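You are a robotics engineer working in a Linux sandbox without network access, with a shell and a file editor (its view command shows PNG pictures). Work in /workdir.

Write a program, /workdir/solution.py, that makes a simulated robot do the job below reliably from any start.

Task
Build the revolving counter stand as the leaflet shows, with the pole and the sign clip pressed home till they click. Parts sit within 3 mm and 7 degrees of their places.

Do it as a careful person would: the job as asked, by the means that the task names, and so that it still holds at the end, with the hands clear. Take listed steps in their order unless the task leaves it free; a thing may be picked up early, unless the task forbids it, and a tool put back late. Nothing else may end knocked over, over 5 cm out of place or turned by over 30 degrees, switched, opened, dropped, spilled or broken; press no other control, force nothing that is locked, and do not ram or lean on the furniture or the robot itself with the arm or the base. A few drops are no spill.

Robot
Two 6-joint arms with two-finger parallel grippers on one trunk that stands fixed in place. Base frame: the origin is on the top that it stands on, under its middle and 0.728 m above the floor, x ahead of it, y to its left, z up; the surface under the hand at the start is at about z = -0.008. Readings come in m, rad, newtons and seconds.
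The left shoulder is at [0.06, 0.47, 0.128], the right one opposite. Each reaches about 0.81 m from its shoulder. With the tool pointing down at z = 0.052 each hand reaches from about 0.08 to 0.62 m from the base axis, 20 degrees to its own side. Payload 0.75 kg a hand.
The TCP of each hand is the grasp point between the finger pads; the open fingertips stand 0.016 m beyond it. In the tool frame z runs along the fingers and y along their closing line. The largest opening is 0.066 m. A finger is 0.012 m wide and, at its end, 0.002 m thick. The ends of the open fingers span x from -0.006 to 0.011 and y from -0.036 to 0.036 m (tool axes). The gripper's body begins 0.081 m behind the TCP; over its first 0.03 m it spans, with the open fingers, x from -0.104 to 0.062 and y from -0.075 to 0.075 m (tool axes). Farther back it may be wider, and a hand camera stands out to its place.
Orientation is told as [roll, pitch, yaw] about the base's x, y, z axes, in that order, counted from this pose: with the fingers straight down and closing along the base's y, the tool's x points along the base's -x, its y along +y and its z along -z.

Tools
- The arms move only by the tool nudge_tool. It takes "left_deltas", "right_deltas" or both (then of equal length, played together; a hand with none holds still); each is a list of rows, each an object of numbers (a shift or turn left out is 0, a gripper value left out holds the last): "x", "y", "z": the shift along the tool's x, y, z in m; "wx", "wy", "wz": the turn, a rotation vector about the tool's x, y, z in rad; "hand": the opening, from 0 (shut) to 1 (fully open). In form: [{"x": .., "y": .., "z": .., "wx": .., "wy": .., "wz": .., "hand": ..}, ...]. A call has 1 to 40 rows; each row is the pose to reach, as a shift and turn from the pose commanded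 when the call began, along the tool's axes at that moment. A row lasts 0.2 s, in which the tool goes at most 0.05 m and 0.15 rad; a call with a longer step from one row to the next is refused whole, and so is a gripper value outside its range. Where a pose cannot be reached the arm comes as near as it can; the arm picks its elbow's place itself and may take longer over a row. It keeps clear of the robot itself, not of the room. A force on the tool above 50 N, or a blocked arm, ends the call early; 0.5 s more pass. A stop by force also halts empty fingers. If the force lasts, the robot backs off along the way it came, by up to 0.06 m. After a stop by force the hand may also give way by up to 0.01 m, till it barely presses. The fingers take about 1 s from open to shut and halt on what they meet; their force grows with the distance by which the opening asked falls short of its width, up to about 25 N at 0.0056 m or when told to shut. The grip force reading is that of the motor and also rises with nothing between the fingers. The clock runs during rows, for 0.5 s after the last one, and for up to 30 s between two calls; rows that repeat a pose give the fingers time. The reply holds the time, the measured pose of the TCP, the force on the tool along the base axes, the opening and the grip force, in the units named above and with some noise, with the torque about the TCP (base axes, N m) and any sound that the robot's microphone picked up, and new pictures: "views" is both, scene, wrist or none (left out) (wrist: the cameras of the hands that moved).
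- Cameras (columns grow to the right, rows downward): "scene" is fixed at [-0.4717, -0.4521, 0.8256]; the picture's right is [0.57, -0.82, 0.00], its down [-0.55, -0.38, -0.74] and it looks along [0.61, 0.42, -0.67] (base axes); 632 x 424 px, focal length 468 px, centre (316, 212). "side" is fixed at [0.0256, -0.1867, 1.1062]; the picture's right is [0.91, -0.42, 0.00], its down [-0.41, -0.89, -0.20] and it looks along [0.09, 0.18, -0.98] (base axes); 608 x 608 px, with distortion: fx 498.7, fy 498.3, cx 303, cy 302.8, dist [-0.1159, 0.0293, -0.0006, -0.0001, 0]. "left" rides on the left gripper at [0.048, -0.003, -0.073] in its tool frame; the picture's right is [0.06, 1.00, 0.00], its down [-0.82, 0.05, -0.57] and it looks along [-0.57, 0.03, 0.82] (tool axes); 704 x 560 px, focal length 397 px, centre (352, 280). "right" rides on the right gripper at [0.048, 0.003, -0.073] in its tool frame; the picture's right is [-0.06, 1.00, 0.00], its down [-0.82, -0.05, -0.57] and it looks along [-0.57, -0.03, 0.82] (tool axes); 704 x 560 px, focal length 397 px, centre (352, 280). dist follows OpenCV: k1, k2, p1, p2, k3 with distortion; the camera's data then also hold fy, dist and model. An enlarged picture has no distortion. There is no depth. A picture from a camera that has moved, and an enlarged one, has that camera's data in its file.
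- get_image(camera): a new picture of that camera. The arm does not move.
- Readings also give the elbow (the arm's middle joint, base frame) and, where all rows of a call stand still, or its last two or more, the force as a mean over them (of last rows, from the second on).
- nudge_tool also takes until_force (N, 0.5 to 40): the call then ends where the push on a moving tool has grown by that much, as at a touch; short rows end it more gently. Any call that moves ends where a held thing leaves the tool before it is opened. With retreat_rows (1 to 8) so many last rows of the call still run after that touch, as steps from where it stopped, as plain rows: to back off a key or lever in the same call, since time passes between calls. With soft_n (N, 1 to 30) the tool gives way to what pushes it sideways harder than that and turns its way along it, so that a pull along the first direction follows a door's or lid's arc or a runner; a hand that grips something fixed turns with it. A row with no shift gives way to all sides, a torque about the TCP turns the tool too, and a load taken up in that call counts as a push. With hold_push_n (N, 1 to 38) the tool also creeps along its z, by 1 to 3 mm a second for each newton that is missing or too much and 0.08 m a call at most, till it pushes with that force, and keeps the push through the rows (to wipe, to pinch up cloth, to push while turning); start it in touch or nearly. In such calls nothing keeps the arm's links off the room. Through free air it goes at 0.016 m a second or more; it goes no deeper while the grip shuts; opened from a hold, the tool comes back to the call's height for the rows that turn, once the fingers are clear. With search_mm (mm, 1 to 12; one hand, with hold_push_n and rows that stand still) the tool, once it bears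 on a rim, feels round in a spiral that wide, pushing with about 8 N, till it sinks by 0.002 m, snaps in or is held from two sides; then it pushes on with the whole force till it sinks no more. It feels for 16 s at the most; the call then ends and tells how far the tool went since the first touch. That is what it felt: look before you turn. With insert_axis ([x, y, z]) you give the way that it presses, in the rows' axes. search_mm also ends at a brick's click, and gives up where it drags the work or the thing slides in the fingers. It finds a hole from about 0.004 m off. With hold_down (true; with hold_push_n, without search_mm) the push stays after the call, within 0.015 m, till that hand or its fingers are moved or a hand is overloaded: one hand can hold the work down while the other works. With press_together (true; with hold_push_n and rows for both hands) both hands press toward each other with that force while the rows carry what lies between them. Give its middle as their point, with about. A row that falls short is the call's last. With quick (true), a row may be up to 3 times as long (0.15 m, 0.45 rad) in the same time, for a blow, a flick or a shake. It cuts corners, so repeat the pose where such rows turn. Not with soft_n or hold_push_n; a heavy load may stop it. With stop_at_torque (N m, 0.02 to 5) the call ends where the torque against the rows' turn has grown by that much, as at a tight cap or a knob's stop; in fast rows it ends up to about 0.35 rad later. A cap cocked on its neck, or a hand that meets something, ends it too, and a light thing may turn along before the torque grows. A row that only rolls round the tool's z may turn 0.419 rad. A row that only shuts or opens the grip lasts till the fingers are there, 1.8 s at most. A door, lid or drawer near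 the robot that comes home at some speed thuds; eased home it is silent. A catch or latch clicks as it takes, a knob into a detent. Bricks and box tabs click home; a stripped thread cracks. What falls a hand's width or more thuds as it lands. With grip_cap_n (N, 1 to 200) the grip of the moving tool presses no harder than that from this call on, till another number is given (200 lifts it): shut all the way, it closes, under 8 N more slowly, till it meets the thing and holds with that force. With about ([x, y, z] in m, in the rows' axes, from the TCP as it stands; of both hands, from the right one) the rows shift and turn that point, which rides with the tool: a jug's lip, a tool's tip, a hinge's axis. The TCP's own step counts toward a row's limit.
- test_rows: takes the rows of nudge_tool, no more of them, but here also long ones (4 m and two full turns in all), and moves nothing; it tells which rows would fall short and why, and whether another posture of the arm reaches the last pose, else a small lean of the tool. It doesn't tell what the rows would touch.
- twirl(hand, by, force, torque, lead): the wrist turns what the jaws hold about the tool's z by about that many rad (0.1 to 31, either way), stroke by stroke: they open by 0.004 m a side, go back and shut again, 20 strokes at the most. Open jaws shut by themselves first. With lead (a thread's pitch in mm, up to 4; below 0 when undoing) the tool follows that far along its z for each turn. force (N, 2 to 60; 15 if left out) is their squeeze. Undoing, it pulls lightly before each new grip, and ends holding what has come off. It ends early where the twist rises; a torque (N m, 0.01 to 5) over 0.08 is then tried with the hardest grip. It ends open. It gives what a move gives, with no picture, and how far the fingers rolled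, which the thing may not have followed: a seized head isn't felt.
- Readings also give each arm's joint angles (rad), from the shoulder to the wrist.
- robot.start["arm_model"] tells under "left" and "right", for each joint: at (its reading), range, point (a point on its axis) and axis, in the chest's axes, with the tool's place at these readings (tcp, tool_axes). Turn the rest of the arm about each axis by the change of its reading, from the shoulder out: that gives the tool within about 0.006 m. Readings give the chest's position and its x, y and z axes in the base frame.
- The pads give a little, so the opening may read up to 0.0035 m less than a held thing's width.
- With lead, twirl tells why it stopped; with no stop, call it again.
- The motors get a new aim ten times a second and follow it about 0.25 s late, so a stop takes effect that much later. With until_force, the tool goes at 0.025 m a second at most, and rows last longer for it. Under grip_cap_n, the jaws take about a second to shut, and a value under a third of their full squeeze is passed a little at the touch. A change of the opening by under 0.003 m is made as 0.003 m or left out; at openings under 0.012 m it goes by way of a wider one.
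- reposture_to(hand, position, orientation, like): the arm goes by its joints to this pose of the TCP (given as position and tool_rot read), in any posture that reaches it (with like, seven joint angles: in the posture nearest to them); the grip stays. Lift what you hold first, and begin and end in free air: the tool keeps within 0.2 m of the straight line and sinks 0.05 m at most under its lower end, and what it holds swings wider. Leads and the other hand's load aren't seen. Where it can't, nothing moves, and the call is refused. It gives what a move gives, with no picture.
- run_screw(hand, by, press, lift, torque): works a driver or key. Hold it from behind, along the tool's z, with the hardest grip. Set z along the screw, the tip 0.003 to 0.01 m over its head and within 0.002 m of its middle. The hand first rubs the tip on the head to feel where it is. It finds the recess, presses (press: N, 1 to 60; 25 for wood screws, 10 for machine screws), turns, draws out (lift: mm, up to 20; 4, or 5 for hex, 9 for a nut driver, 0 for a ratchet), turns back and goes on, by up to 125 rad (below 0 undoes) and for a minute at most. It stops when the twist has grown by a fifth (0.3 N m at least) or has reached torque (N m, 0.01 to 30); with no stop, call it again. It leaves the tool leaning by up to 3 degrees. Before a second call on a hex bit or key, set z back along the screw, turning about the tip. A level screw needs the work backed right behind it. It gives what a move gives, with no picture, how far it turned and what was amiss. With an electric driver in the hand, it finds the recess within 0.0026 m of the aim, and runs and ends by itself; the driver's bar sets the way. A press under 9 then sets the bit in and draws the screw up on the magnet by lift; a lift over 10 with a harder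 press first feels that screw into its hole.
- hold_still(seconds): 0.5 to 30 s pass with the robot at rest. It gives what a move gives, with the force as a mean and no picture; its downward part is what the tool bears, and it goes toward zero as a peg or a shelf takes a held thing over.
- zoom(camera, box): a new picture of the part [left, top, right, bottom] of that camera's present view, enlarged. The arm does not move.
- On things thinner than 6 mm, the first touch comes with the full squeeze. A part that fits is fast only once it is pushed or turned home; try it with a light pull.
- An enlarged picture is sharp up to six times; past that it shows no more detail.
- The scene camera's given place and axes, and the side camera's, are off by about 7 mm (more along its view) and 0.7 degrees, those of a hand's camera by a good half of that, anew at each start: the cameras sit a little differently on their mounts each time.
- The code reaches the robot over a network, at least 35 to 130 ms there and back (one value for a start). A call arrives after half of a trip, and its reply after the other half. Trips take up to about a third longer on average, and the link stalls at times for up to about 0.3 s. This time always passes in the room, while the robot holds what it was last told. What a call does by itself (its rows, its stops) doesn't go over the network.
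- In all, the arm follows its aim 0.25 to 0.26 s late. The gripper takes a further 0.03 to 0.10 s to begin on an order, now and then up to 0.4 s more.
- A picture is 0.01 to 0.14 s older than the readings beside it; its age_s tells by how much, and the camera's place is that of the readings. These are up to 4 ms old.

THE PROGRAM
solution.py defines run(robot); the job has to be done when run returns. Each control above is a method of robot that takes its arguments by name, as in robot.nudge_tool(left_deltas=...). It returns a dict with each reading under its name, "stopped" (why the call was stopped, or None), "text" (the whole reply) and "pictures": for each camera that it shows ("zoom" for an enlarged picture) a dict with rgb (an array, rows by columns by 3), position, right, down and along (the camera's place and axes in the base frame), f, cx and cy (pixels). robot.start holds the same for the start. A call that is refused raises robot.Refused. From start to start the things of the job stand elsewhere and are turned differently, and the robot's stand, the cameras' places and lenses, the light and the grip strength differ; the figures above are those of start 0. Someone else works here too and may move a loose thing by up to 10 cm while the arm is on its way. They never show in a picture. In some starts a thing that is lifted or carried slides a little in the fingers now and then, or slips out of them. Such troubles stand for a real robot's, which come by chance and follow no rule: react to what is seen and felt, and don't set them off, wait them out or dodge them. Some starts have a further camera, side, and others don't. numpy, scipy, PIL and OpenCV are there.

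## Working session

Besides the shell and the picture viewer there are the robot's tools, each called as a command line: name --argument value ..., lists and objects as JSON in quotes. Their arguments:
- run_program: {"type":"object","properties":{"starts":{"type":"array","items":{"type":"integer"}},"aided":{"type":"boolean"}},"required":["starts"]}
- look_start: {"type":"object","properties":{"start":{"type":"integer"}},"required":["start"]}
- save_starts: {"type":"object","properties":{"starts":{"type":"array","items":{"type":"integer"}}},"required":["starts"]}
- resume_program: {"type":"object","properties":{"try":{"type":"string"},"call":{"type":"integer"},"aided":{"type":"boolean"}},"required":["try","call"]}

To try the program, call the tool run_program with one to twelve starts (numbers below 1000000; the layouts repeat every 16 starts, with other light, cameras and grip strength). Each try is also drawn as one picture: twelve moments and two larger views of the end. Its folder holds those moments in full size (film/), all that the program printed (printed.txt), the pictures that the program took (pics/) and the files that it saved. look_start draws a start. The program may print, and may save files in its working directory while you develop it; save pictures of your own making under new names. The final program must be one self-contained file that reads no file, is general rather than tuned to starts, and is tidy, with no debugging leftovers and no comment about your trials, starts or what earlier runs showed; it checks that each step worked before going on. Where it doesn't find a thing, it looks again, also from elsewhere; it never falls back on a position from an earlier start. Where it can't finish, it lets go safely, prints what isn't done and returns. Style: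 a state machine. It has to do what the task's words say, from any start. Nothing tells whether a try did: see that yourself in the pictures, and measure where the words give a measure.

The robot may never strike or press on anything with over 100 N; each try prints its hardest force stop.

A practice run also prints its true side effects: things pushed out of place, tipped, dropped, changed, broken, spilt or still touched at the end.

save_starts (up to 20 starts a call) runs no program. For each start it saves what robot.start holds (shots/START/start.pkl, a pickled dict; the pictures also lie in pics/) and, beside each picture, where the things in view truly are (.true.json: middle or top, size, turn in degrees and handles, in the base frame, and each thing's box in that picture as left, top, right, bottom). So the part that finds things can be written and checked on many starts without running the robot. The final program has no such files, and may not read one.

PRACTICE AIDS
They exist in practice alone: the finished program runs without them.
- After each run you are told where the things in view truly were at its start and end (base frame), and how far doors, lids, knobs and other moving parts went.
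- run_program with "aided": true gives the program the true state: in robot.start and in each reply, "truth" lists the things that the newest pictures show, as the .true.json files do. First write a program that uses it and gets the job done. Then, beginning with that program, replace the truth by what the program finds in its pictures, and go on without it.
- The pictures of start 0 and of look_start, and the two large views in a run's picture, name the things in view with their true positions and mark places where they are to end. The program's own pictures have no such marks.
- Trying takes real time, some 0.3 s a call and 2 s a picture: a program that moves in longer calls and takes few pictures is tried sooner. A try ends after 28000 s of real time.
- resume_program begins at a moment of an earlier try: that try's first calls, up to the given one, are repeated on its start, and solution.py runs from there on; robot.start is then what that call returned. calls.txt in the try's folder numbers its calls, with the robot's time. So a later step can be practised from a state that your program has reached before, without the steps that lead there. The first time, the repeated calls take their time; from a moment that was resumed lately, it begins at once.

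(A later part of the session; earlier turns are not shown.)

View /workdir/runs/002_start1/pics/000_scene.png

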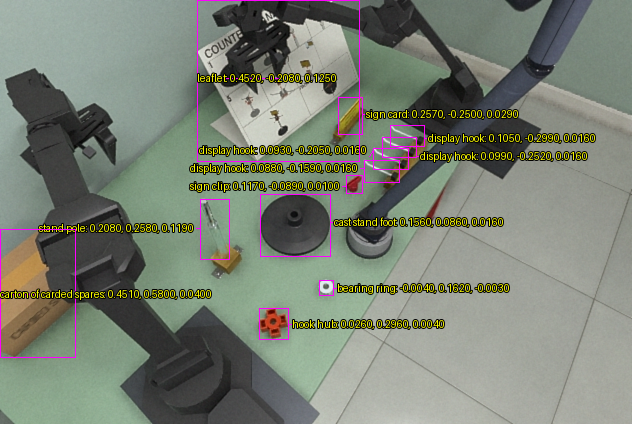

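```bash
cd /workdir; mkdir -p dev; cat > dev/sheet.py <<'E'
import pickle, json, numpy as np, cv2
for cam in ['scene','side']:
    ims=[]
    for s in range(16):
        d=pickle.load(open(f'shots/{s}/start.pkl','rb'))
        p=d['pictures'].get(cam)
        if p is None: im=np.zeros((400,500,3),np.uint8); print(s,cam,None)
        else:
            print(s,cam,p['rgb'].shape,p['position'],p['along'],p['f'],p.get('dist'),p.get('model'))
            im=cv2.resize(p['rgb'][...,::-1],(500,400),interpolation=cv2.INTER_AREA)
        cv2.putText(im,str(s),(5,25),0,0.9,(0,0,255),2)
        ims.append(im)
    cv2.imwrite(f'dev/sheet_{cam}.png',np.vstack([np.hstack(ims[i*4:i*4+4]) for i in range(4)]))
for s in range(16):
    d=pickle.load(open(f'shots/{s}/start.pkl','rb'))
    print('---',s,d['left_position'],d['right_position'],d['pictures']['left']['f'],d['pictures']['left']['rgb'].shape,d['pictures']['left'].get('dist'))
    for t in json.load(open(f'shots/{s}/pics/000_scene.true.json'))['things']:
        print('   ',t['name'],t['centre'],t['size'],t['yaw'],t['tilt'],t['foot_top_z'], {k:v for k,v in t.items() if k not in('name','centre','size','yaw','tilt','foot_top_z','box')} or '')
E
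python3 dev/sheet.py
```

```text
0 scene (424, 632, 3) [-0.4717 -0.4521  0.8256] [ 0.607   0.4218 -0.6735] 467.8 None None
1 scene (424, 632, 3) [-0.2358  0.4554  0.8816] [ 0.3561 -0.4091 -0.8402] 430.9 None None
2 scene (424, 632, 3) [-0.3635 -1.1324  1.4304] [ 0.2854  0.6051 -0.7432] 582.5 None None
3 scene (424, 632, 3) [-0.4451 -0.6956  1.1711] [ 0.4853  0.5001 -0.7172] 582.5 None None
4 scene (424, 632, 3) [-0.5407  0.5206  1.181 ] [ 0.4468 -0.4213 -0.7892] 582.5 None None
5 scene (424, 632, 3) [-0.2243 -0.5536  0.7326] [ 0.3428  0.631  -0.6959] 477.6 None None
6 scene (424, 632, 3) [-0.5131 -0.5832  0.697 ] [ 0.6174  0.5764 -0.5353] 582.5 None None
7 scene (424, 632, 3) [-0.2595 -0.6999  0.7761] [ 0.4382  0.6037 -0.666 ] 545.2 None None
8 scene (424, 632, 3) [-0.161  -1.2109  1.4402] [ 0.1629  0.6517 -0.7408] 582.5 None None
9 scene (424, 632, 3) [-0.5571  0.3703  0.7146] [ 0.7119 -0.3998 -0.5773] 490.1 None None
10 scene (424, 632, 3) [-0.2622 -0.6758  0.7027] [ 0.4856  0.6284 -0.6077] 538.2 None None
11 scene (424, 632, 3) [-0.3877  0.31    0.8673] [ 0.4902 -0.4217 -0.7628] 551.1 None None
12 scene (424, 632, 3) [-0.6335 -0.6546  0.915 ] [ 0.5996  0.4995 -0.6252] 582.5 None None
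13 scene (424, 632, 3) [-0.4058  0.6287  0.6335] [ 0.4707 -0.6699 -0.5742] 563.9 None None
14 scene (424, 632, 3) [-0.995   0.5982  1.3422] [ 0.6182 -0.3776 -0.6894] 582.5 None None
15 scene (424, 632, 3) [-0.2223 -0.5467  0.851 ] [ 0.3678  0.4993 -0.7845] 502.3 None None
0 side (608, 608, 3) [ 0.0256 -0.1867  1.1062] [ 0.0851  0.1832 -0.9794] 498.7 [-1.159e-01  2.930e-02 -6.000e-04 -1.000e-04  0.000e+00] radial
1 side (608, 608, 3) [-0.0202 -0.1484  1.076 ] [ 0.1718  0.1079 -0.9792] 452.6 [-1.159e-01  2.930e-02 -6.000e-04 -1.000e-04  0.000e+00] radial
2 side (608, 608, 3) [0.0095 0.1078 1.0965] [ 0.092  -0.1859 -0.9783] 443.4 [-1.159e-01  2.930e-02 -6.000e-04 -1.000e-04  0.000e+00] radial
3 side (608, 608, 3) [-0.1923 -0.0445  1.1057] [ 0.308  -0.0053 -0.9514] 395.7 [-1.159e-01  2.930e-02 -6.000e-04 -1.000e-04  0.000e+00] radial
4 side (608, 608, 3) [-0.3861 -0.2019  1.3705] [ 0.3561  0.1114 -0.9278] 690.5 [-1.159e-01  2.930e-02 -6.000e-04 -1.000e-04  0.000e+00] radial
5 side (608, 608, 3) [-0.1047  0.2755  0.9707] [ 0.215  -0.2241 -0.9505] 478.9 [-1.159e-01  2.930e-02 -6.000e-04 -1.000e-04  0.000e+00] radial
6 side (608, 608, 3) [-0.1634  0.0716  1.0979] [ 0.3276 -0.0731 -0.942 ] 475.1 [-1.159e-01  2.930e-02 -6.000e-04 -1.000e-04  0.000e+00] radial
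7 side (608, 608, 3) [-0.1351  0.1785  1.0572] [ 0.2019 -0.2912 -0.9351] 512.0 [-1.159e-01  2.930e-02 -6.000e-04 -1.000e-04  0.000e+00] radial
8 side (608, 608, 3) [-0.138  -0.3649  1.0722] [ 0.2344  0.2721 -0.9333] 429.5 [-1.159e-01  2.930e-02 -6.000e-04 -1.000e-04  0.000e+00] radial
9 side (608, 608, 3) [-0.0293  0.0469  1.1133] [ 0.1552 -0.1449 -0.9772] 477.4 [-1.159e-01  2.930e-02 -6.000e-04 -1.000e-04  0.000e+00] radial
10 side (608, 608, 3) [-0.0233  0.2323  1.0609] [ 0.1473 -0.2198 -0.9644] 447.8 [-1.159e-01  2.930e-02 -6.000e-04 -1.000e-04  0.000e+00] radial
11 side (608, 608, 3) [ 0.2027 -0.0659  1.0859] [-0.1822  0.0032 -0.9833] 470.6 [-1.159e-01  2.930e-02 -6.000e-04 -1.000e-04  0.000e+00] radial
12 side (608, 608, 3) [-0.1355  0.3678  1.3165] [ 0.1482 -0.3186 -0.9362] 702.6 [-1.159e-01  2.930e-02 -6.000e-04 -1.000e-04  0.000e+00] radial
13 side (608, 608, 3) [-0.2086 -0.0042  1.0424] [ 0.2774  0.0394 -0.9599] 482.2 [-1.159e-01  2.930e-02 -6.000e-04 -1.000e-04  0.000e+00] radial
14 side (608, 608, 3) [-0.1527 -0.061   1.1111] [ 0.2166  0.0208 -0.976 ] 476.4 [-1.159e-01  2.930e-02 -6.000e-04 -1.000e-04  0.000e+00] radial
15 side (608, 608, 3) [ 0.0563 -0.19    1.3882] [-0.0129  0.0966 -0.9952] 686.5 [-1.159e-01  2.930e-02 -6.000e-04 -1.000e-04  0.000e+00] radial
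--- 0 [0.3142, 0.2775, 0.2845] [0.3485, -0.0661, 0.2369] 397.1 (560, 704, 3) None
    cast stand foot [0.186, 0.063, 0.016] [0.16, 0.16, 0.047] -113.0 0 [-0.008, 0.039] 
    bearing ring [0.041, 0.188, -0.002] [0.03, 0.03, 0.011] -108.0 0 [-0.008, 0.004] 
    hook hub [0.092, 0.336, 0.005] [0.053, 0.053, 0.024] -42.0 0 [-0.008, 0.017] 
    display hook [0.087, -0.149, 0.016] [0.092, 0.017, 0.036] -1.0 3 [-0.004, 0.037] 
    display hook [0.086, -0.194, 0.016] [0.092, 0.017, 0.036] -1.0 3 [-0.004, 0.037] 
    display hook [0.085, -0.24, 0.016] [0.092, 0.017, 0.036] -1.0 3 [-0.004, 0.037] 
    display hook [0.084, -0.285, 0.016] [0.092, 0.017, 0.036] -1.0 3 [-0.004, 0.037] 
    sign card [0.244, -0.26, 0.028] [0.104, 0.002, 0.062] -91.0 3 [-0.003, 0.059] 
    stand pole [0.266, 0.249, 0.115] [0.019, 0.019, 0.235] -91.0 0 [-0.003, 0.232] 
    sign clip [0.164, -0.162, 0.01] [0.042, 0.024, 0.035] -83.0 0 [-0.008, 0.027] 
    leaflet [0.423, -0.351, 0.134] [0.449, 0.206, 0.284] -101.0 0 [-0.008, 0.276] 
    carton of carded spares [0.552, 0.533, 0.042] [0.213, 0.132, 0.1] -95.0 0 [-0.008, 0.092] 
--- 1 [0.4172, 0.3447, 0.243] [0.3514, -0.0491, 0.2413] 397.1 (560, 704, 3) None
    cast stand foot [0.156, 0.086, 0.016] [0.166, 0.166, 0.049] -98.0 0 [-0.009, 0.04] 
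    bearing ring [-0.004, 0.162, -0.003] [0.031, 0.031, 0.012] -74.0 0 [-0.009, 0.003] 
    hook hub [0.026, 0.296, 0.004] [0.056, 0.056, 0.025] -36.0 0 [-0.009, 0.017] 
    display hook [0.088, -0.159, 0.016] [0.095, 0.018, 0.038] 7.0 3 [-0.005, 0.038] 
    display hook [0.093, -0.205, 0.016] [0.095, 0.018, 0.038] 7.0 3 [-0.005, 0.038] 
    display hook [0.099, -0.252, 0.016] [0.095, 0.018, 0.038] 7.0 3 [-0.005, 0.038] 
    display hook [0.105, -0.299, 0.016] [0.095, 0.018, 0.038] 7.0 3 [-0.005, 0.038] 
    sign card [0.257, -0.25, 0.029] [0.108, 0.002, 0.065] -83.0 3 [-0.004, 0.061] 
    stand pole [0.208, 0.258, 0.119] [0.02, 0.02, 0.244] -83.0 0 [-0.004, 0.241] 
    sign clip [0.117, -0.089, 0.01] [0.043, 0.024, 0.036] -99.0 0 [-0.009, 0.028] 
    leaflet [0.452, -0.208, 0.125] [0.422, 0.193, 0.266] -92.0 0 [-0.009, 0.258] 
    carton of carded spares [0.451, 0.58, 0.04] [0.219, 0.135, 0.098] -87.0 0 [-0.009, 0.09] 
--- 2 [0.3488, 0.2318, 0.2504] [0.3512, -0.0512, 0.2481] 397.1 (560, 704, 3) None
    cast stand foot [0.179, 0.067, 0.018] [0.176, 0.176, 0.052] -81.0 0 [-0.008, 0.044] 
    bearing ring [0.135, 0.202, -0.001] [0.033, 0.033, 0.012] -100.0 0 [-0.008, 0.005] 
    hook hub [0.074, 0.293, 0.006] [0.059, 0.059, 0.027] -48.0 0 [-0.008, 0.019] 
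    display hook [0.096, -0.158, 0.019] [0.101, 0.019, 0.04] 0.0 3 [-0.004, 0.041] 
    display hook [0.096, -0.208, 0.019] [0.101, 0.019, 0.04] 0.0 3 [-0.004, 0.041] 
    display hook [0.096, -0.257, 0.019] [0.101, 0.019, 0.04] 0.0 3 [-0.004, 0.041] 
    display hook [0.097, -0.307, 0.019] [0.101, 0.019, 0.04] 0.0 3 [-0.004, 0.041] 
    sign card [0.251, -0.272, 0.032] [0.114, 0.002, 0.068] -90.0 3 [-0.002, 0.066] 
    stand pole [0.262, 0.238, 0.127] [0.021, 0.021, 0.259] -90.0 0 [-0.002, 0.256] 
    sign clip [0.239, -0.094, 0.012] [0.046, 0.026, 0.038] -110.0 0 [-0.008, 0.031] 
    leaflet [0.41, -0.336, 0.136] [0.454, 0.208, 0.287] -84.0 0 [-0.008, 0.279] 
    carton of carded spares [0.541, 0.529, 0.04] [0.214, 0.13, 0.095] -94.0 0 [-0.008, 0.088] 
--- 3 [0.3054, 0.4494, 0.3436] [0.2999, -0.4697, 0.3257] 397.1 (560, 704, 3) None
    cast stand foot [0.132, 0.137, 0.015] [0.171, 0.171, 0.05] -94.0 0 [-0.01, 0.041] 
    bearing ring [0.036, 0.291, -0.004] [0.032, 0.032, 0.012] -119.0 0 [-0.01, 0.002] 
    hook hub [0.161, 0.297, 0.003] [0.057, 0.057, 0.026] -42.0 0 [-0.01, 0.016] 
    display hook [0.076, -0.095, 0.016] [0.098, 0.018, 0.039] -1.0 3 [-0.006, 0.038] 
    display hook [0.076, -0.143, 0.016] [0.098, 0.018, 0.039] -1.0 3 [-0.006, 0.038] 
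    display hook [0.075, -0.191, 0.016] [0.098, 0.018, 0.039] -1.0 3 [-0.006, 0.038] 
    display hook [0.075, -0.239, 0.016] [0.098, 0.018, 0.039] -1.0 3 [-0.006, 0.038] 
    sign card [0.232, -0.209, 0.028] [0.11, 0.002, 0.066] -91.0 3 [-0.005, 0.062] 
    stand pole [0.248, 0.301, 0.121] [0.02, 0.02, 0.251] -91.0 0 [-0.005, 0.246] 
    sign clip [0.169, -0.058, 0.009] [0.044, 0.025, 0.037] -108.0 0 [-0.01, 0.027] 
    leaflet [0.426, -0.243, 0.123] [0.421, 0.193, 0.266] -108.0 0 [-0.01, 0.256] 
    carton of carded spares [0.53, 0.589, 0.056] [0.21, 0.131, 0.098] -95.0 90 [-0.01, 0.122] 
--- 4 [0.3413, 0.2426, 0.2544] [0.3453, -0.0806, 0.2529] 397.1 (560, 704, 3) None
    cast stand foot [0.178, 0.032, 0.022] [0.177, 0.177, 0.052] -105.0 0 [-0.004, 0.048] 
    bearing ring [0.042, 0.231, 0.002] [0.033, 0.033, 0.012] -91.0 0 [-0.004, 0.009] 
    hook hub [0.141, 0.338, 0.01] [0.059, 0.059, 0.027] -32.0 0 [-0.004, 0.023] 
    display hook [0.083, -0.161, 0.023] [0.101, 0.019, 0.04] 2.0 3 [0.0, 0.045] 
    display hook [0.085, -0.211, 0.023] [0.101, 0.019, 0.04] 2.0 3 [0.0, 0.045] 
    display hook [0.087, -0.261, 0.023] [0.101, 0.019, 0.04] 2.0 3 [0.0, 0.045] 
    display hook [0.089, -0.311, 0.023] [0.101, 0.019, 0.04] 2.0 3 [0.0, 0.045] 
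    sign card [0.242, -0.269, 0.036] [0.114, 0.002, 0.069] -88.0 3 [0.001, 0.07] 
    stand pole [0.232, 0.241, 0.131] [0.021, 0.021, 0.26] -88.0 0 [0.001, 0.261] 
    sign clip [0.167, -0.138, 0.015] [0.046, 0.026, 0.038] -101.0 0 [-0.004, 0.035] 
    leaflet [0.458, -0.222, 0.122] [0.4, 0.184, 0.253] -75.0 0 [-0.004, 0.249] 
    carton of carded spares [0.5, 0.542, 0.045] [0.217, 0.134, 0.099] -92.0 0 [-0.004, 0.095] 
--- 5 [0.2947, 0.1979, 0.2881] [0.3303, -0.1279, 0.242] 397.1 (560, 704, 3) None
    cast stand foot [0.193, 0.031, 0.02] [0.159, 0.159, 0.047] -128.0 0 [-0.003, 0.043] 
    bearing ring [0.123, 0.24, 0.002] [0.03, 0.03, 0.011] -73.0 0 [-0.003, 0.008] 
    hook hub [0.1, 0.316, 0.009] [0.053, 0.053, 0.024] -51.0 0 [-0.003, 0.021] 
    display hook [0.077, -0.158, 0.02] [0.091, 0.017, 0.036] -5.0 3 [0.0, 0.041] 
    display hook [0.073, -0.202, 0.02] [0.091, 0.017, 0.036] -5.0 3 [0.0, 0.041] 
    display hook [0.069, -0.247, 0.02] [0.091, 0.017, 0.036] -5.0 3 [0.0, 0.041] 
    display hook [0.065, -0.292, 0.02] [0.091, 0.017, 0.036] -5.0 3 [0.0, 0.041] 
    sign card [0.226, -0.279, 0.032] [0.103, 0.002, 0.062] -95.0 3 [0.001, 0.063] 
    stand pole [0.283, 0.228, 0.118] [0.019, 0.019, 0.234] -95.0 0 [0.001, 0.235] 
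    sign clip [0.184, -0.127, 0.014] [0.041, 0.023, 0.035] -79.0 0 [-0.003, 0.031] 
    leaflet [0.43, -0.136, 0.135] [0.439, 0.201, 0.277] -98.0 0 [-0.003, 0.274] 
--- 6 [0.3063, 0.3643, 0.3194] [0.3004, -0.47, 0.3256] 397.1 (560, 704, 3) None
    cast stand foot [0.162, 0.101, 0.025] [0.179, 0.179, 0.053] -84.0 0 [-0.001, 0.052] 
    bearing ring [0.013, 0.176, 0.005] [0.034, 0.034, 0.013] -63.0 0 [-0.001, 0.012] 
    hook hub [0.199, 0.38, 0.013] [0.06, 0.06, 0.027] -41.0 0 [-0.001, 0.026] 
    display hook [0.088, -0.142, 0.026] [0.103, 0.019, 0.041] 4.0 3 [0.003, 0.049] 
    display hook [0.092, -0.192, 0.026] [0.103, 0.019, 0.041] 4.0 3 [0.003, 0.049] 
    display hook [0.096, -0.243, 0.026] [0.103, 0.019, 0.041] 4.0 3 [0.003, 0.049] 
    display hook [0.099, -0.293, 0.026] [0.103, 0.019, 0.041] 4.0 3 [0.003, 0.049] 
    sign card [0.25, -0.246, 0.039] [0.116, 0.003, 0.069] -86.0 3 [0.004, 0.074] 
    stand pole [0.224, 0.264, 0.136] [0.021, 0.021, 0.263] -86.0 0 [0.004, 0.267] 
    sign clip [0.187, -0.076, 0.018] [0.047, 0.026, 0.039] -83.0 0 [-0.001, 0.038] 
    carton of carded spares [0.481, 0.574, 0.105] [0.211, 0.136, 0.098] -2.0 90 [-0.001, 0.21] 
    leaflet [0.44, -0.165, 0.132] [0.422, 0.193, 0.266] -92.0 0 [-0.001, 0.265] 
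--- 7 [0.2957, 0.1965, 0.2862] [0.3502, -0.0568, 0.2372] 397.1 (560, 704, 3) None
    cast stand foot [0.185, 0.078, 0.016] [0.162, 0.162, 0.048] -101.0 0 [-0.008, 0.039] 
    bearing ring [-0.024, 0.156, -0.003] [0.03, 0.03, 0.011] -61.0 0 [-0.008, 0.003] 
    hook hub [0.116, 0.281, 0.004] [0.054, 0.054, 0.025] -68.0 0 [-0.008, 0.016] 
    display hook [0.061, -0.156, 0.016] [0.093, 0.017, 0.037] -4.0 3 [-0.005, 0.037] 
    display hook [0.058, -0.202, 0.016] [0.093, 0.017, 0.037] -4.0 3 [-0.005, 0.037] 
    display hook [0.055, -0.247, 0.016] [0.093, 0.017, 0.037] -4.0 3 [-0.005, 0.037] 
    display hook [0.052, -0.293, 0.016] [0.093, 0.017, 0.037] -4.0 3 [-0.005, 0.037] 
    sign card [0.212, -0.275, 0.028] [0.105, 0.002, 0.063] -94.0 3 [-0.004, 0.059] 
    stand pole [0.257, 0.233, 0.116] [0.019, 0.019, 0.238] -94.0 0 [-0.004, 0.235] 
    sign clip [0.334, -0.038, 0.009] [0.042, 0.024, 0.035] -104.0 0 [-0.008, 0.027] 
    leaflet [0.409, -0.305, 0.118] [0.399, 0.183, 0.252] -76.0 0 [-0.008, 0.244] 
--- 8 [0.2658, 0.1167, 0.3019] [0.3359, -0.1128, 0.2575] 397.1 (560, 704, 3) None
    cast stand foot [0.181, 0.032, 0.025] [0.179, 0.179, 0.053] -77.0 0 [-0.002, 0.051] 
    bearing ring [0.091, 0.199, 0.005] [0.034, 0.034, 0.013] -94.0 0 [-0.002, 0.011] 
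    hook hub [-0.007, 0.277, 0.012] [0.06, 0.06, 0.027] -28.0 0 [-0.002, 0.026] 
    display hook [0.116, -0.152, 0.025] [0.103, 0.019, 0.041] 6.0 3 [0.002, 0.048] 
    display hook [0.121, -0.202, 0.025] [0.103, 0.019, 0.041] 6.0 3 [0.002, 0.048] 
    display hook [0.126, -0.252, 0.025] [0.103, 0.019, 0.041] 6.0 3 [0.002, 0.048] 
    display hook [0.131, -0.302, 0.025] [0.103, 0.019, 0.041] 6.0 3 [0.002, 0.048] 
    sign card [0.281, -0.251, 0.038] [0.116, 0.003, 0.069] -84.0 3 [0.004, 0.073] 
    stand pole [0.24, 0.258, 0.135] [0.021, 0.021, 0.263] -84.0 0 [0.004, 0.267] 
    sign clip [0.224, -0.152, 0.018] [0.046, 0.026, 0.039] -97.0 0 [-0.002, 0.037] 
    leaflet [0.471, -0.282, 0.136] [0.436, 0.2, 0.275] -79.0 0 [-0.002, 0.274] 
--- 9 [0.2697, 0.231, 0.3151] [0.3, -0.4698, 0.3256] 397.1 (560, 704, 3) None
    cast stand foot [0.199, 0.068, 0.026] [0.182, 0.182, 0.053] -80.0 0 [-0.001, 0.052] 
    bearing ring [0.052, 0.27, 0.005] [0.034, 0.034, 0.013] -63.0 0 [-0.001, 0.012] 
    hook hub [0.213, 0.401, 0.013] [0.061, 0.061, 0.028] -69.0 0 [-0.001, 0.027] 
    display hook [0.11, -0.123, 0.026] [0.104, 0.019, 0.041] 3.0 3 [0.003, 0.05] 
    display hook [0.113, -0.174, 0.026] [0.104, 0.019, 0.041] 3.0 3 [0.003, 0.05] 
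    display hook [0.116, -0.225, 0.026] [0.104, 0.019, 0.041] 3.0 3 [0.003, 0.05] 
    display hook [0.119, -0.277, 0.026] [0.104, 0.019, 0.041] 3.0 3 [0.003, 0.05] 
    sign card [0.27, -0.231, 0.04] [0.118, 0.003, 0.071] -87.0 3 [0.004, 0.075] 
    stand pole [0.252, 0.279, 0.138] [0.021, 0.021, 0.267] -87.0 0 [0.004, 0.272] 
    sign clip [0.263, -0.095, 0.019] [0.047, 0.027, 0.04] -83.0 0 [-0.001, 0.039] 
    leaflet [0.479, -0.074, 0.134] [0.428, 0.196, 0.27] -74.0 0 [-0.001, 0.269] 
--- 10 [0.3195, 0.1543, 0.2425] [0.3359, -0.1137, 0.2428] 397.1 (560, 704, 3) None
    cast stand foot [0.165, -0.008, 0.02] [0.16, 0.16, 0.047] -98.0 0 [-0.004, 0.043] 
    bearing ring [0.181, 0.207, 0.002] [0.03, 0.03, 0.011] -72.0 0 [-0.004, 0.007] 
    hook hub [0.193, 0.329, 0.008] [0.054, 0.054, 0.025] -93.0 0 [-0.004, 0.021] 
    display hook [0.08, -0.175, 0.02] [0.092, 0.017, 0.036] -2.0 3 [0.0, 0.041] 
    display hook [0.078, -0.22, 0.02] [0.092, 0.017, 0.036] -2.0 3 [0.0, 0.041] 
    display hook [0.076, -0.265, 0.02] [0.092, 0.017, 0.036] -2.0 3 [0.0, 0.041] 
    display hook [0.075, -0.311, 0.02] [0.092, 0.017, 0.036] -2.0 3 [0.0, 0.041] 
    sign card [0.234, -0.289, 0.032] [0.104, 0.002, 0.062] -92.0 3 [0.001, 0.063] 
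    stand pole [0.265, 0.22, 0.119] [0.019, 0.019, 0.236] -92.0 0 [0.001, 0.237] 
    sign clip [0.222, -0.157, 0.014] [0.042, 0.024, 0.035] -95.0 0 [-0.004, 0.031] 
    leaflet [0.465, -0.31, 0.137] [0.445, 0.204, 0.281] -107.0 0 [-0.004, 0.277] 
--- 11 [0.3127, 0.1677, 0.299] [0.3395, -0.1022, 0.2608] 397.1 (560, 704, 3) None
    cast stand foot [0.184, 0.045, 0.027] [0.182, 0.182, 0.054] -99.0 0 [0.0, 0.053] 
    bearing ring [-0.017, 0.09, 0.006] [0.034, 0.034, 0.013] -111.0 0 [0.0, 0.013] 
    hook hub [0.139, 0.273, 0.014] [0.061, 0.061, 0.028] -46.0 0 [0.0, 0.028] 
    display hook [0.086, -0.151, 0.027] [0.104, 0.019, 0.041] 4.0 3 [0.004, 0.051] 
    display hook [0.09, -0.202, 0.027] [0.104, 0.019, 0.041] 4.0 3 [0.004, 0.051] 
    display hook [0.093, -0.253, 0.027] [0.104, 0.019, 0.041] 4.0 3 [0.004, 0.051] 
    display hook [0.096, -0.304, 0.027] [0.104, 0.019, 0.041] 4.0 3 [0.004, 0.051] 
    sign card [0.247, -0.258, 0.041] [0.118, 0.003, 0.071] -86.0 3 [0.005, 0.076] 
    stand pole [0.226, 0.252, 0.139] [0.021, 0.021, 0.268] -86.0 0 [0.005, 0.273] 
    sign clip [0.193, -0.114, 0.02] [0.047, 0.027, 0.04] -107.0 0 [0.0, 0.04] 
    leaflet [0.479, -0.118, 0.125] [0.395, 0.181, 0.25] -72.0 0 [0.0, 0.249] 
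--- 12 [0.3502, 0.229, 0.2492] [0.2868, -0.0457, 0.2727] 397.1 (560, 704, 3) None
    cast stand foot [0.19, 0.072, 0.023] [0.167, 0.167, 0.049] -85.0 0 [-0.002, 0.047] 
    bearing ring [-0.014, 0.174, 0.004] [0.031, 0.031, 0.012] -95.0 0 [-0.002, 0.01] 
    hook hub [0.152, 0.247, 0.011] [0.056, 0.056, 0.025] -105.0 0 [-0.002, 0.024] 
    display hook [0.06, -0.14, 0.023] [0.096, 0.018, 0.038] -6.0 3 [0.002, 0.045] 
    display hook [0.056, -0.187, 0.023] [0.096, 0.018, 0.038] -6.0 3 [0.002, 0.045] 
    display hook [0.051, -0.234, 0.023] [0.096, 0.018, 0.038] -6.0 3 [0.002, 0.045] 
    display hook [0.046, -0.28, 0.023] [0.096, 0.018, 0.038] -6.0 3 [0.002, 0.045] 
    sign card [0.209, -0.266, 0.035] [0.108, 0.002, 0.065] -96.0 3 [0.003, 0.068] 
    stand pole [0.268, 0.241, 0.126] [0.02, 0.02, 0.245] -96.0 0 [0.003, 0.248] 
    sign clip [0.186, -0.143, 0.016] [0.043, 0.025, 0.036] -86.0 0 [-0.002, 0.034] 
    leaflet [0.462, -0.238, 0.121] [0.389, 0.178, 0.246] -105.0 0 [-0.002, 0.244] 
    carton of carded spares [0.575, 0.502, 0.103] [0.209, 0.134, 0.093] 170.0 90 [-0.002, 0.207] 
--- 13 [0.2997, 0.1898, 0.2999] [0.282, -0.0696, 0.2655] 397.1 (560, 704, 3) None
    cast stand foot [0.191, 0.046, 0.022] [0.157, 0.157, 0.046] -85.0 0 [-0.002, 0.045] 
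    bearing ring [0.215, 0.267, 0.004] [0.03, 0.03, 0.011] -109.0 0 [-0.002, 0.01] 
    hook hub [0.039, 0.311, 0.01] [0.053, 0.053, 0.024] -95.0 0 [-0.002, 0.022] 
    display hook [0.077, -0.172, 0.022] [0.09, 0.017, 0.036] -6.0 3 [0.002, 0.042] 
    display hook [0.072, -0.216, 0.022] [0.09, 0.017, 0.036] -6.0 3 [0.002, 0.042] 
    display hook [0.068, -0.26, 0.022] [0.09, 0.017, 0.036] -6.0 3 [0.002, 0.042] 
    display hook [0.063, -0.305, 0.022] [0.09, 0.017, 0.036] -6.0 3 [0.002, 0.042] 
    sign card [0.228, -0.294, 0.034] [0.102, 0.002, 0.061] -96.0 3 [0.003, 0.064] 
    stand pole [0.287, 0.212, 0.119] [0.019, 0.019, 0.231] -96.0 0 [0.003, 0.234] 
    sign clip [0.221, -0.104, 0.016] [0.041, 0.023, 0.034] -81.0 0 [-0.002, 0.033] 
    leaflet [0.443, -0.221, 0.131] [0.421, 0.193, 0.266] -98.0 0 [-0.002, 0.264] 
--- 14 [0.2998, 0.2925, 0.3212] [0.3958, -0.4693, 0.2041] 397.1 (560, 704, 3) None
    cast stand foot [0.158, 0.094, 0.016] [0.168, 0.168, 0.049] -96.0 0 [-0.009, 0.04] 
    bearing ring [0.161, 0.233, -0.003] [0.032, 0.032, 0.012] -77.0 0 [-0.009, 0.003] 
    hook hub [0.019, 0.337, 0.004] [0.056, 0.056, 0.026] -83.0 0 [-0.009, 0.017] 
    display hook [0.06, -0.149, 0.016] [0.096, 0.018, 0.038] -3.0 3 [-0.005, 0.038] 
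    display hook [0.057, -0.196, 0.016] [0.096, 0.018, 0.038] -3.0 3 [-0.006, 0.038] 
    display hook [0.055, -0.243, 0.016] [0.096, 0.018, 0.038] -3.0 3 [-0.005, 0.038] 
    display hook [0.052, -0.291, 0.016] [0.096, 0.018, 0.038] -3.0 3 [-0.005, 0.038] 
    sign card [0.21, -0.268, 0.028] [0.109, 0.002, 0.065] -93.0 3 [-0.004, 0.061] 
    stand pole [0.249, 0.241, 0.119] [0.02, 0.02, 0.247] -93.0 0 [-0.004, 0.243] 
    sign clip [0.187, -0.126, 0.009] [0.044, 0.025, 0.037] -61.0 0 [-0.009, 0.027] 
    leaflet [0.434, -0.28, 0.131] [0.444, 0.204, 0.281] -77.0 0 [-0.009, 0.272] 
    carton of carded spares [0.545, 0.515, 0.06] [0.213, 0.137, 0.097] -97.0 90 [-0.009, 0.128] 
--- 15 [0.3088, 0.175, 0.2535] [0.3354, -0.1147, 0.2528] 397.1 (560, 704, 3) None
    cast stand foot [0.17, 0.07, 0.021] [0.177, 0.177, 0.052] -76.0 0 [-0.005, 0.047] 
    bearing ring [0.003, 0.133, 0.001] [0.033, 0.033, 0.012] -78.0 0 [-0.005, 0.008] 
    hook hub [0.107, 0.218, 0.009] [0.059, 0.059, 0.027] -83.0 0 [-0.005, 0.022] 
    display hook [0.08, -0.157, 0.022] [0.101, 0.019, 0.04] 4.0 3 [-0.001, 0.044] 
    display hook [0.084, -0.206, 0.022] [0.101, 0.019, 0.04] 4.0 3 [-0.001, 0.044] 
    display hook [0.087, -0.256, 0.022] [0.101, 0.019, 0.04] 4.0 3 [-0.001, 0.044] 
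    display hook [0.091, -0.306, 0.022] [0.101, 0.019, 0.04] 4.0 3 [-0.001, 0.044] 
    sign card [0.243, -0.26, 0.035] [0.114, 0.002, 0.069] -86.0 3 [0.0, 0.069] 
    stand pole [0.217, 0.249, 0.131] [0.021, 0.021, 0.26] -86.0 0 [0.0, 0.261] 
    sign clip [0.205, -0.094, 0.014] [0.046, 0.026, 0.039] -119.0 0 [-0.005, 0.034] 
    leaflet [0.396, -0.258, 0.121] [0.399, 0.183, 0.252] -89.0 0 [-0.005, 0.247] 
```

View /workdir/dev/sheet_scene.png

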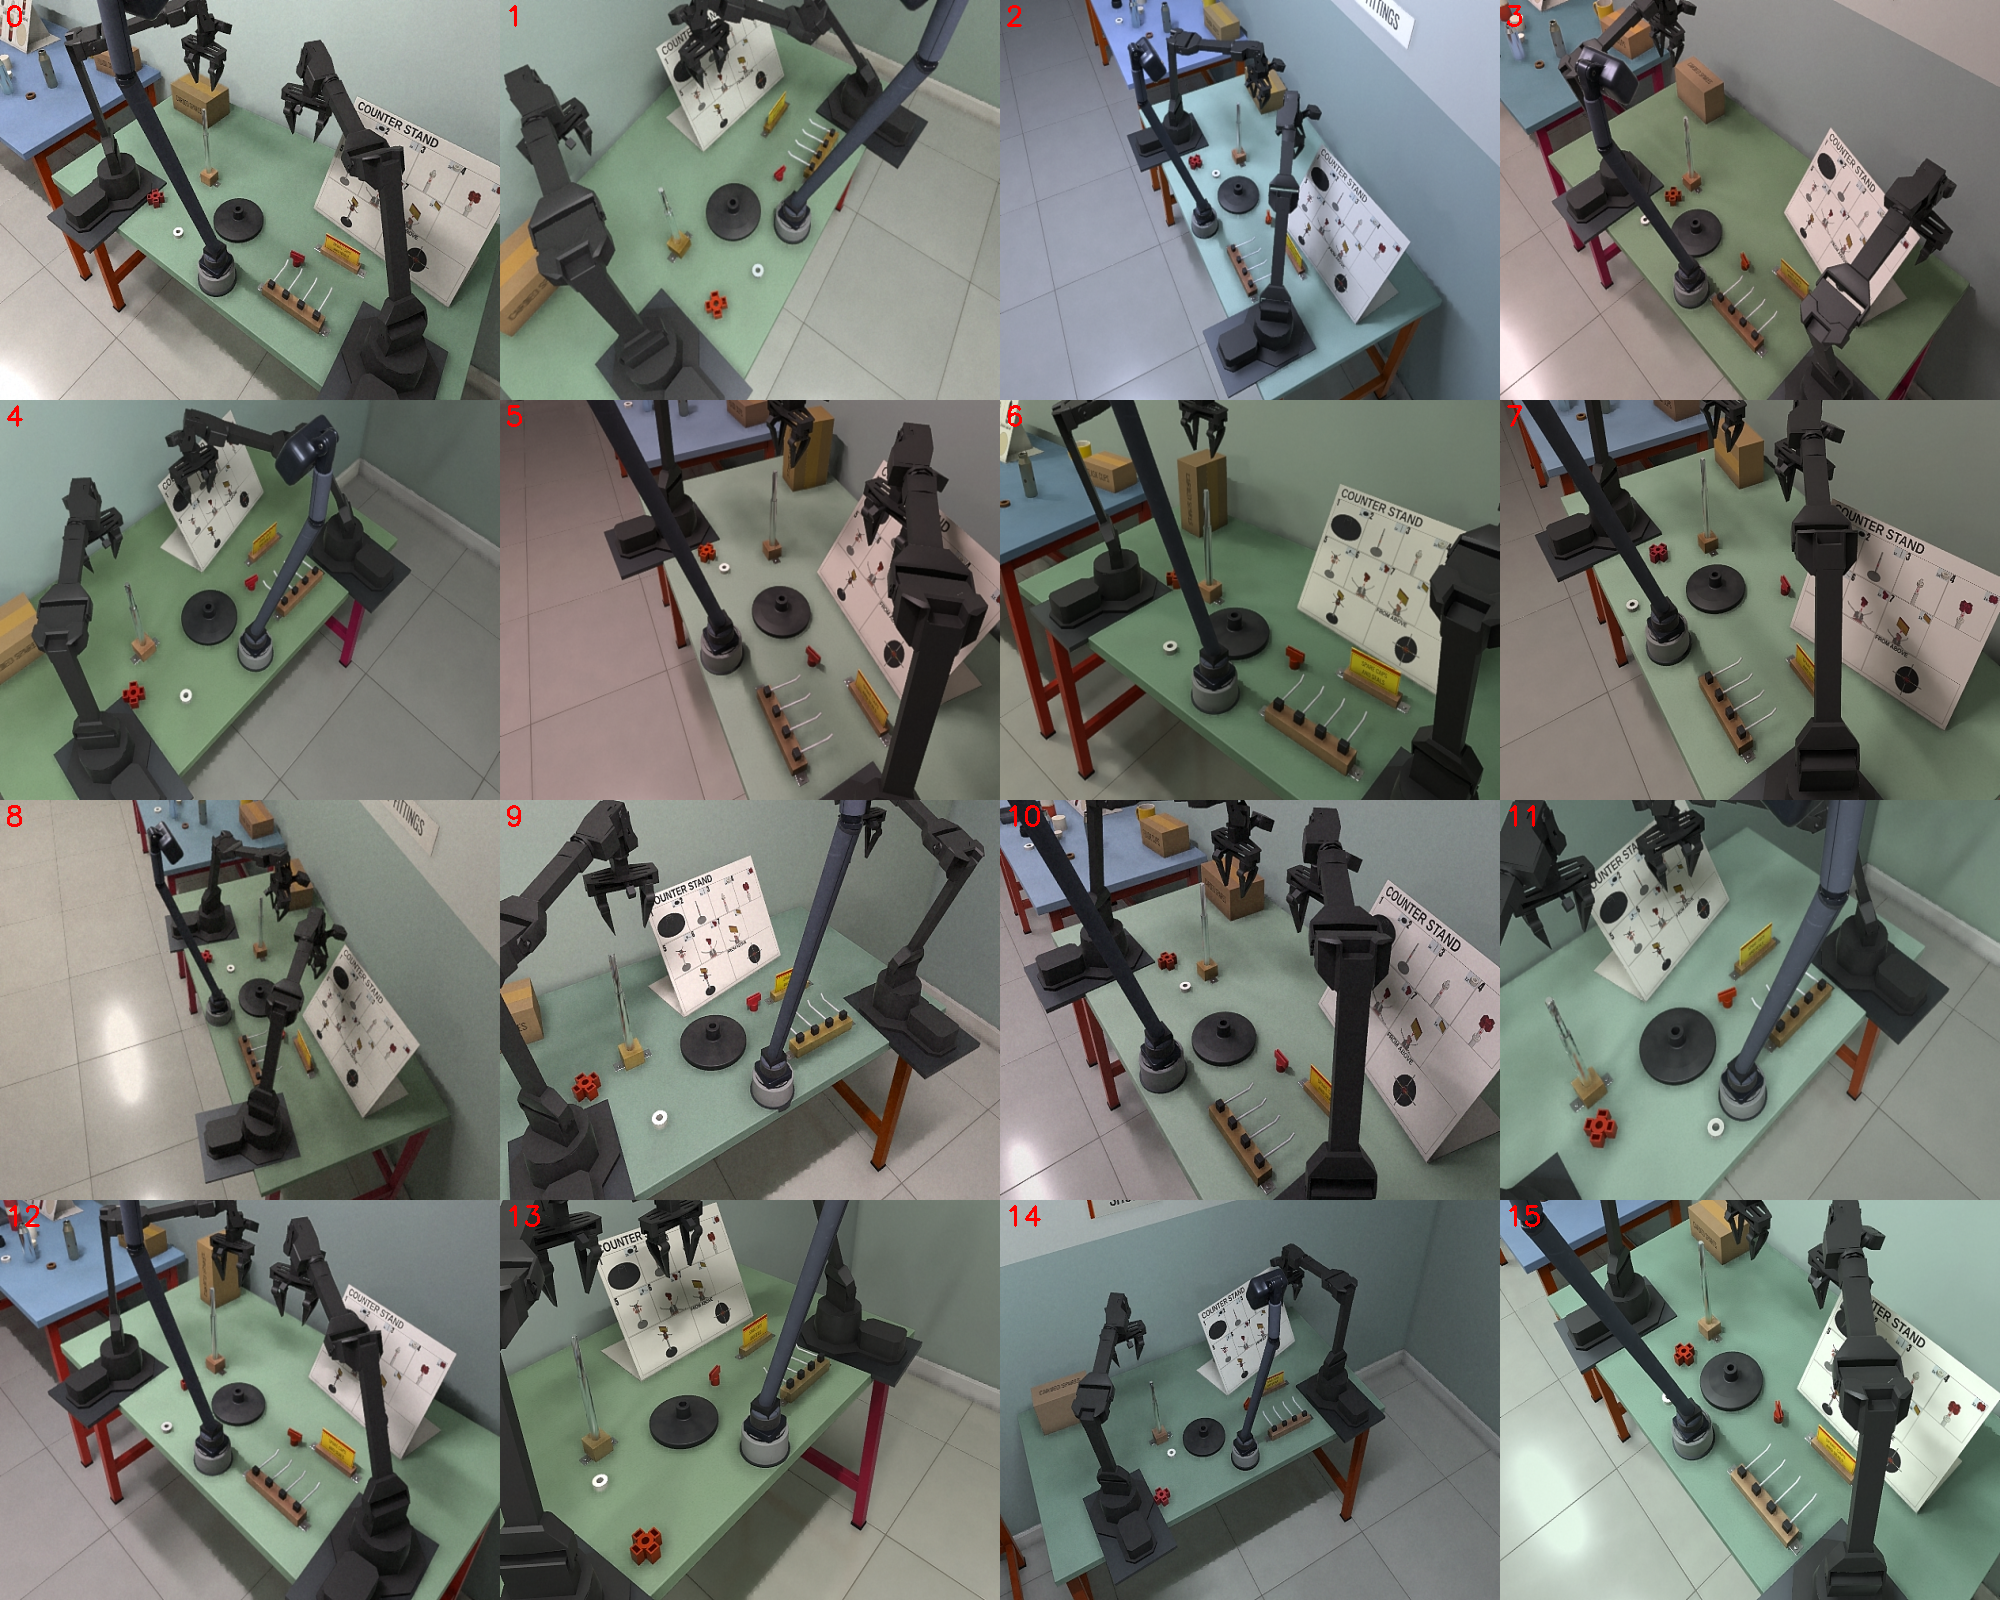

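View /workdir/dev/sheet_side.png

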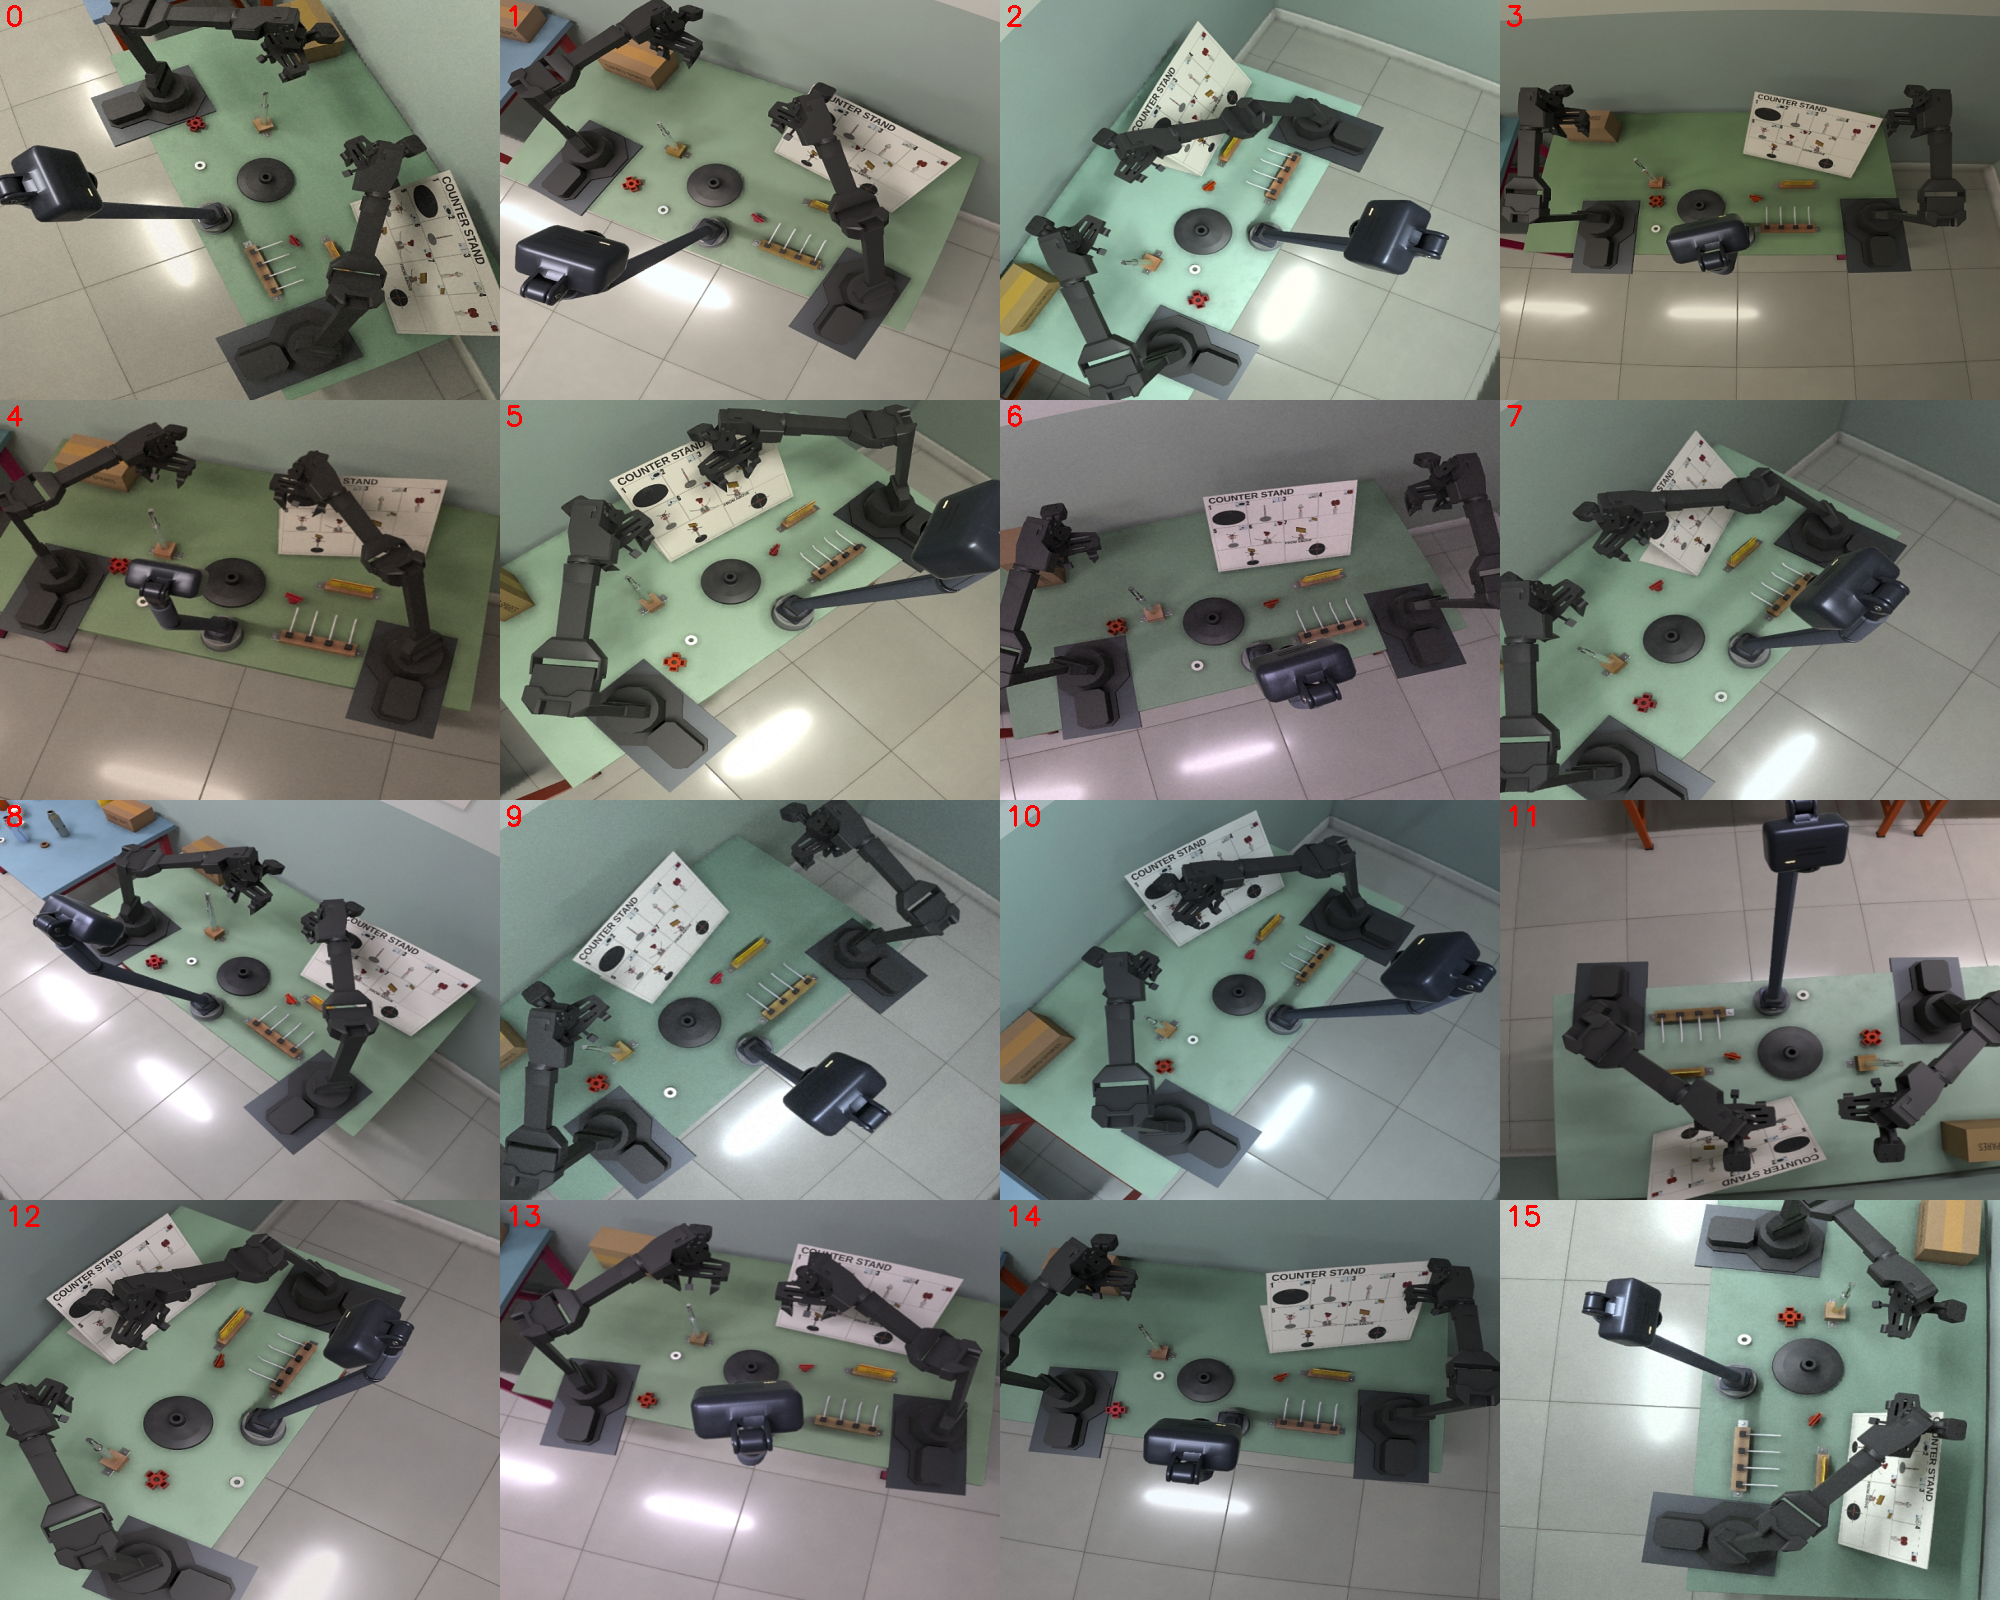

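```bash
cd /workdir; cat > solution.py <<'E'
import numpy as np, cv2, time
def proj(p, X):
    d=np.array(X)-p['position']
    z=d@p['along']
    return np.array([p['cx']+p['f']*(d@p['right'])/z, p['cy']+p['f']*(d@p['down'])/z]), z
def run(robot):
    s=robot.start
    for cam in ['scene','side']:
        p=s['pictures'][cam]
        for t in s['truth']['things'] if isinstance(s['truth'],dict) and 'things' in s['truth'] else []:
            pass
    print(type(s['truth']), str(s['truth'])[:1500])
    p=s['pictures']['scene']
    def z(name,box,cam='scene'):
        r=robot.zoom(camera=cam,box=[int(b) for b in box])
        q=r['pictures']['zoom']
        print(name,box,q['rgb'].shape,{k:v for k,v in q.items() if k!='rgb'}, r['text'])
        cv2.imwrite(f'z_{name}.png',q['rgb'][...,::-1])
    z('leaf',[185,50,360,235])
    z('leaf1',[190,85,290,160])
    z('leaf2',[255,65,355,145])
    z('leaf3',[195,140,295,225])
    z('leaf4',[260,120,360,205])
    z('hub',[80,280,140,330])
    z('ring',[180,320,225,355])
    z('foot',[220,220,320,295])
    z('pole',[120,155,200,290])
    z('poletop',[120,155,170,205])
    z('polebot',[140,240,200,290])
    z('clip',[300,195,345,230])
    z('hooks',[360,195,460,275])
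E
```

```text
(no output)
```

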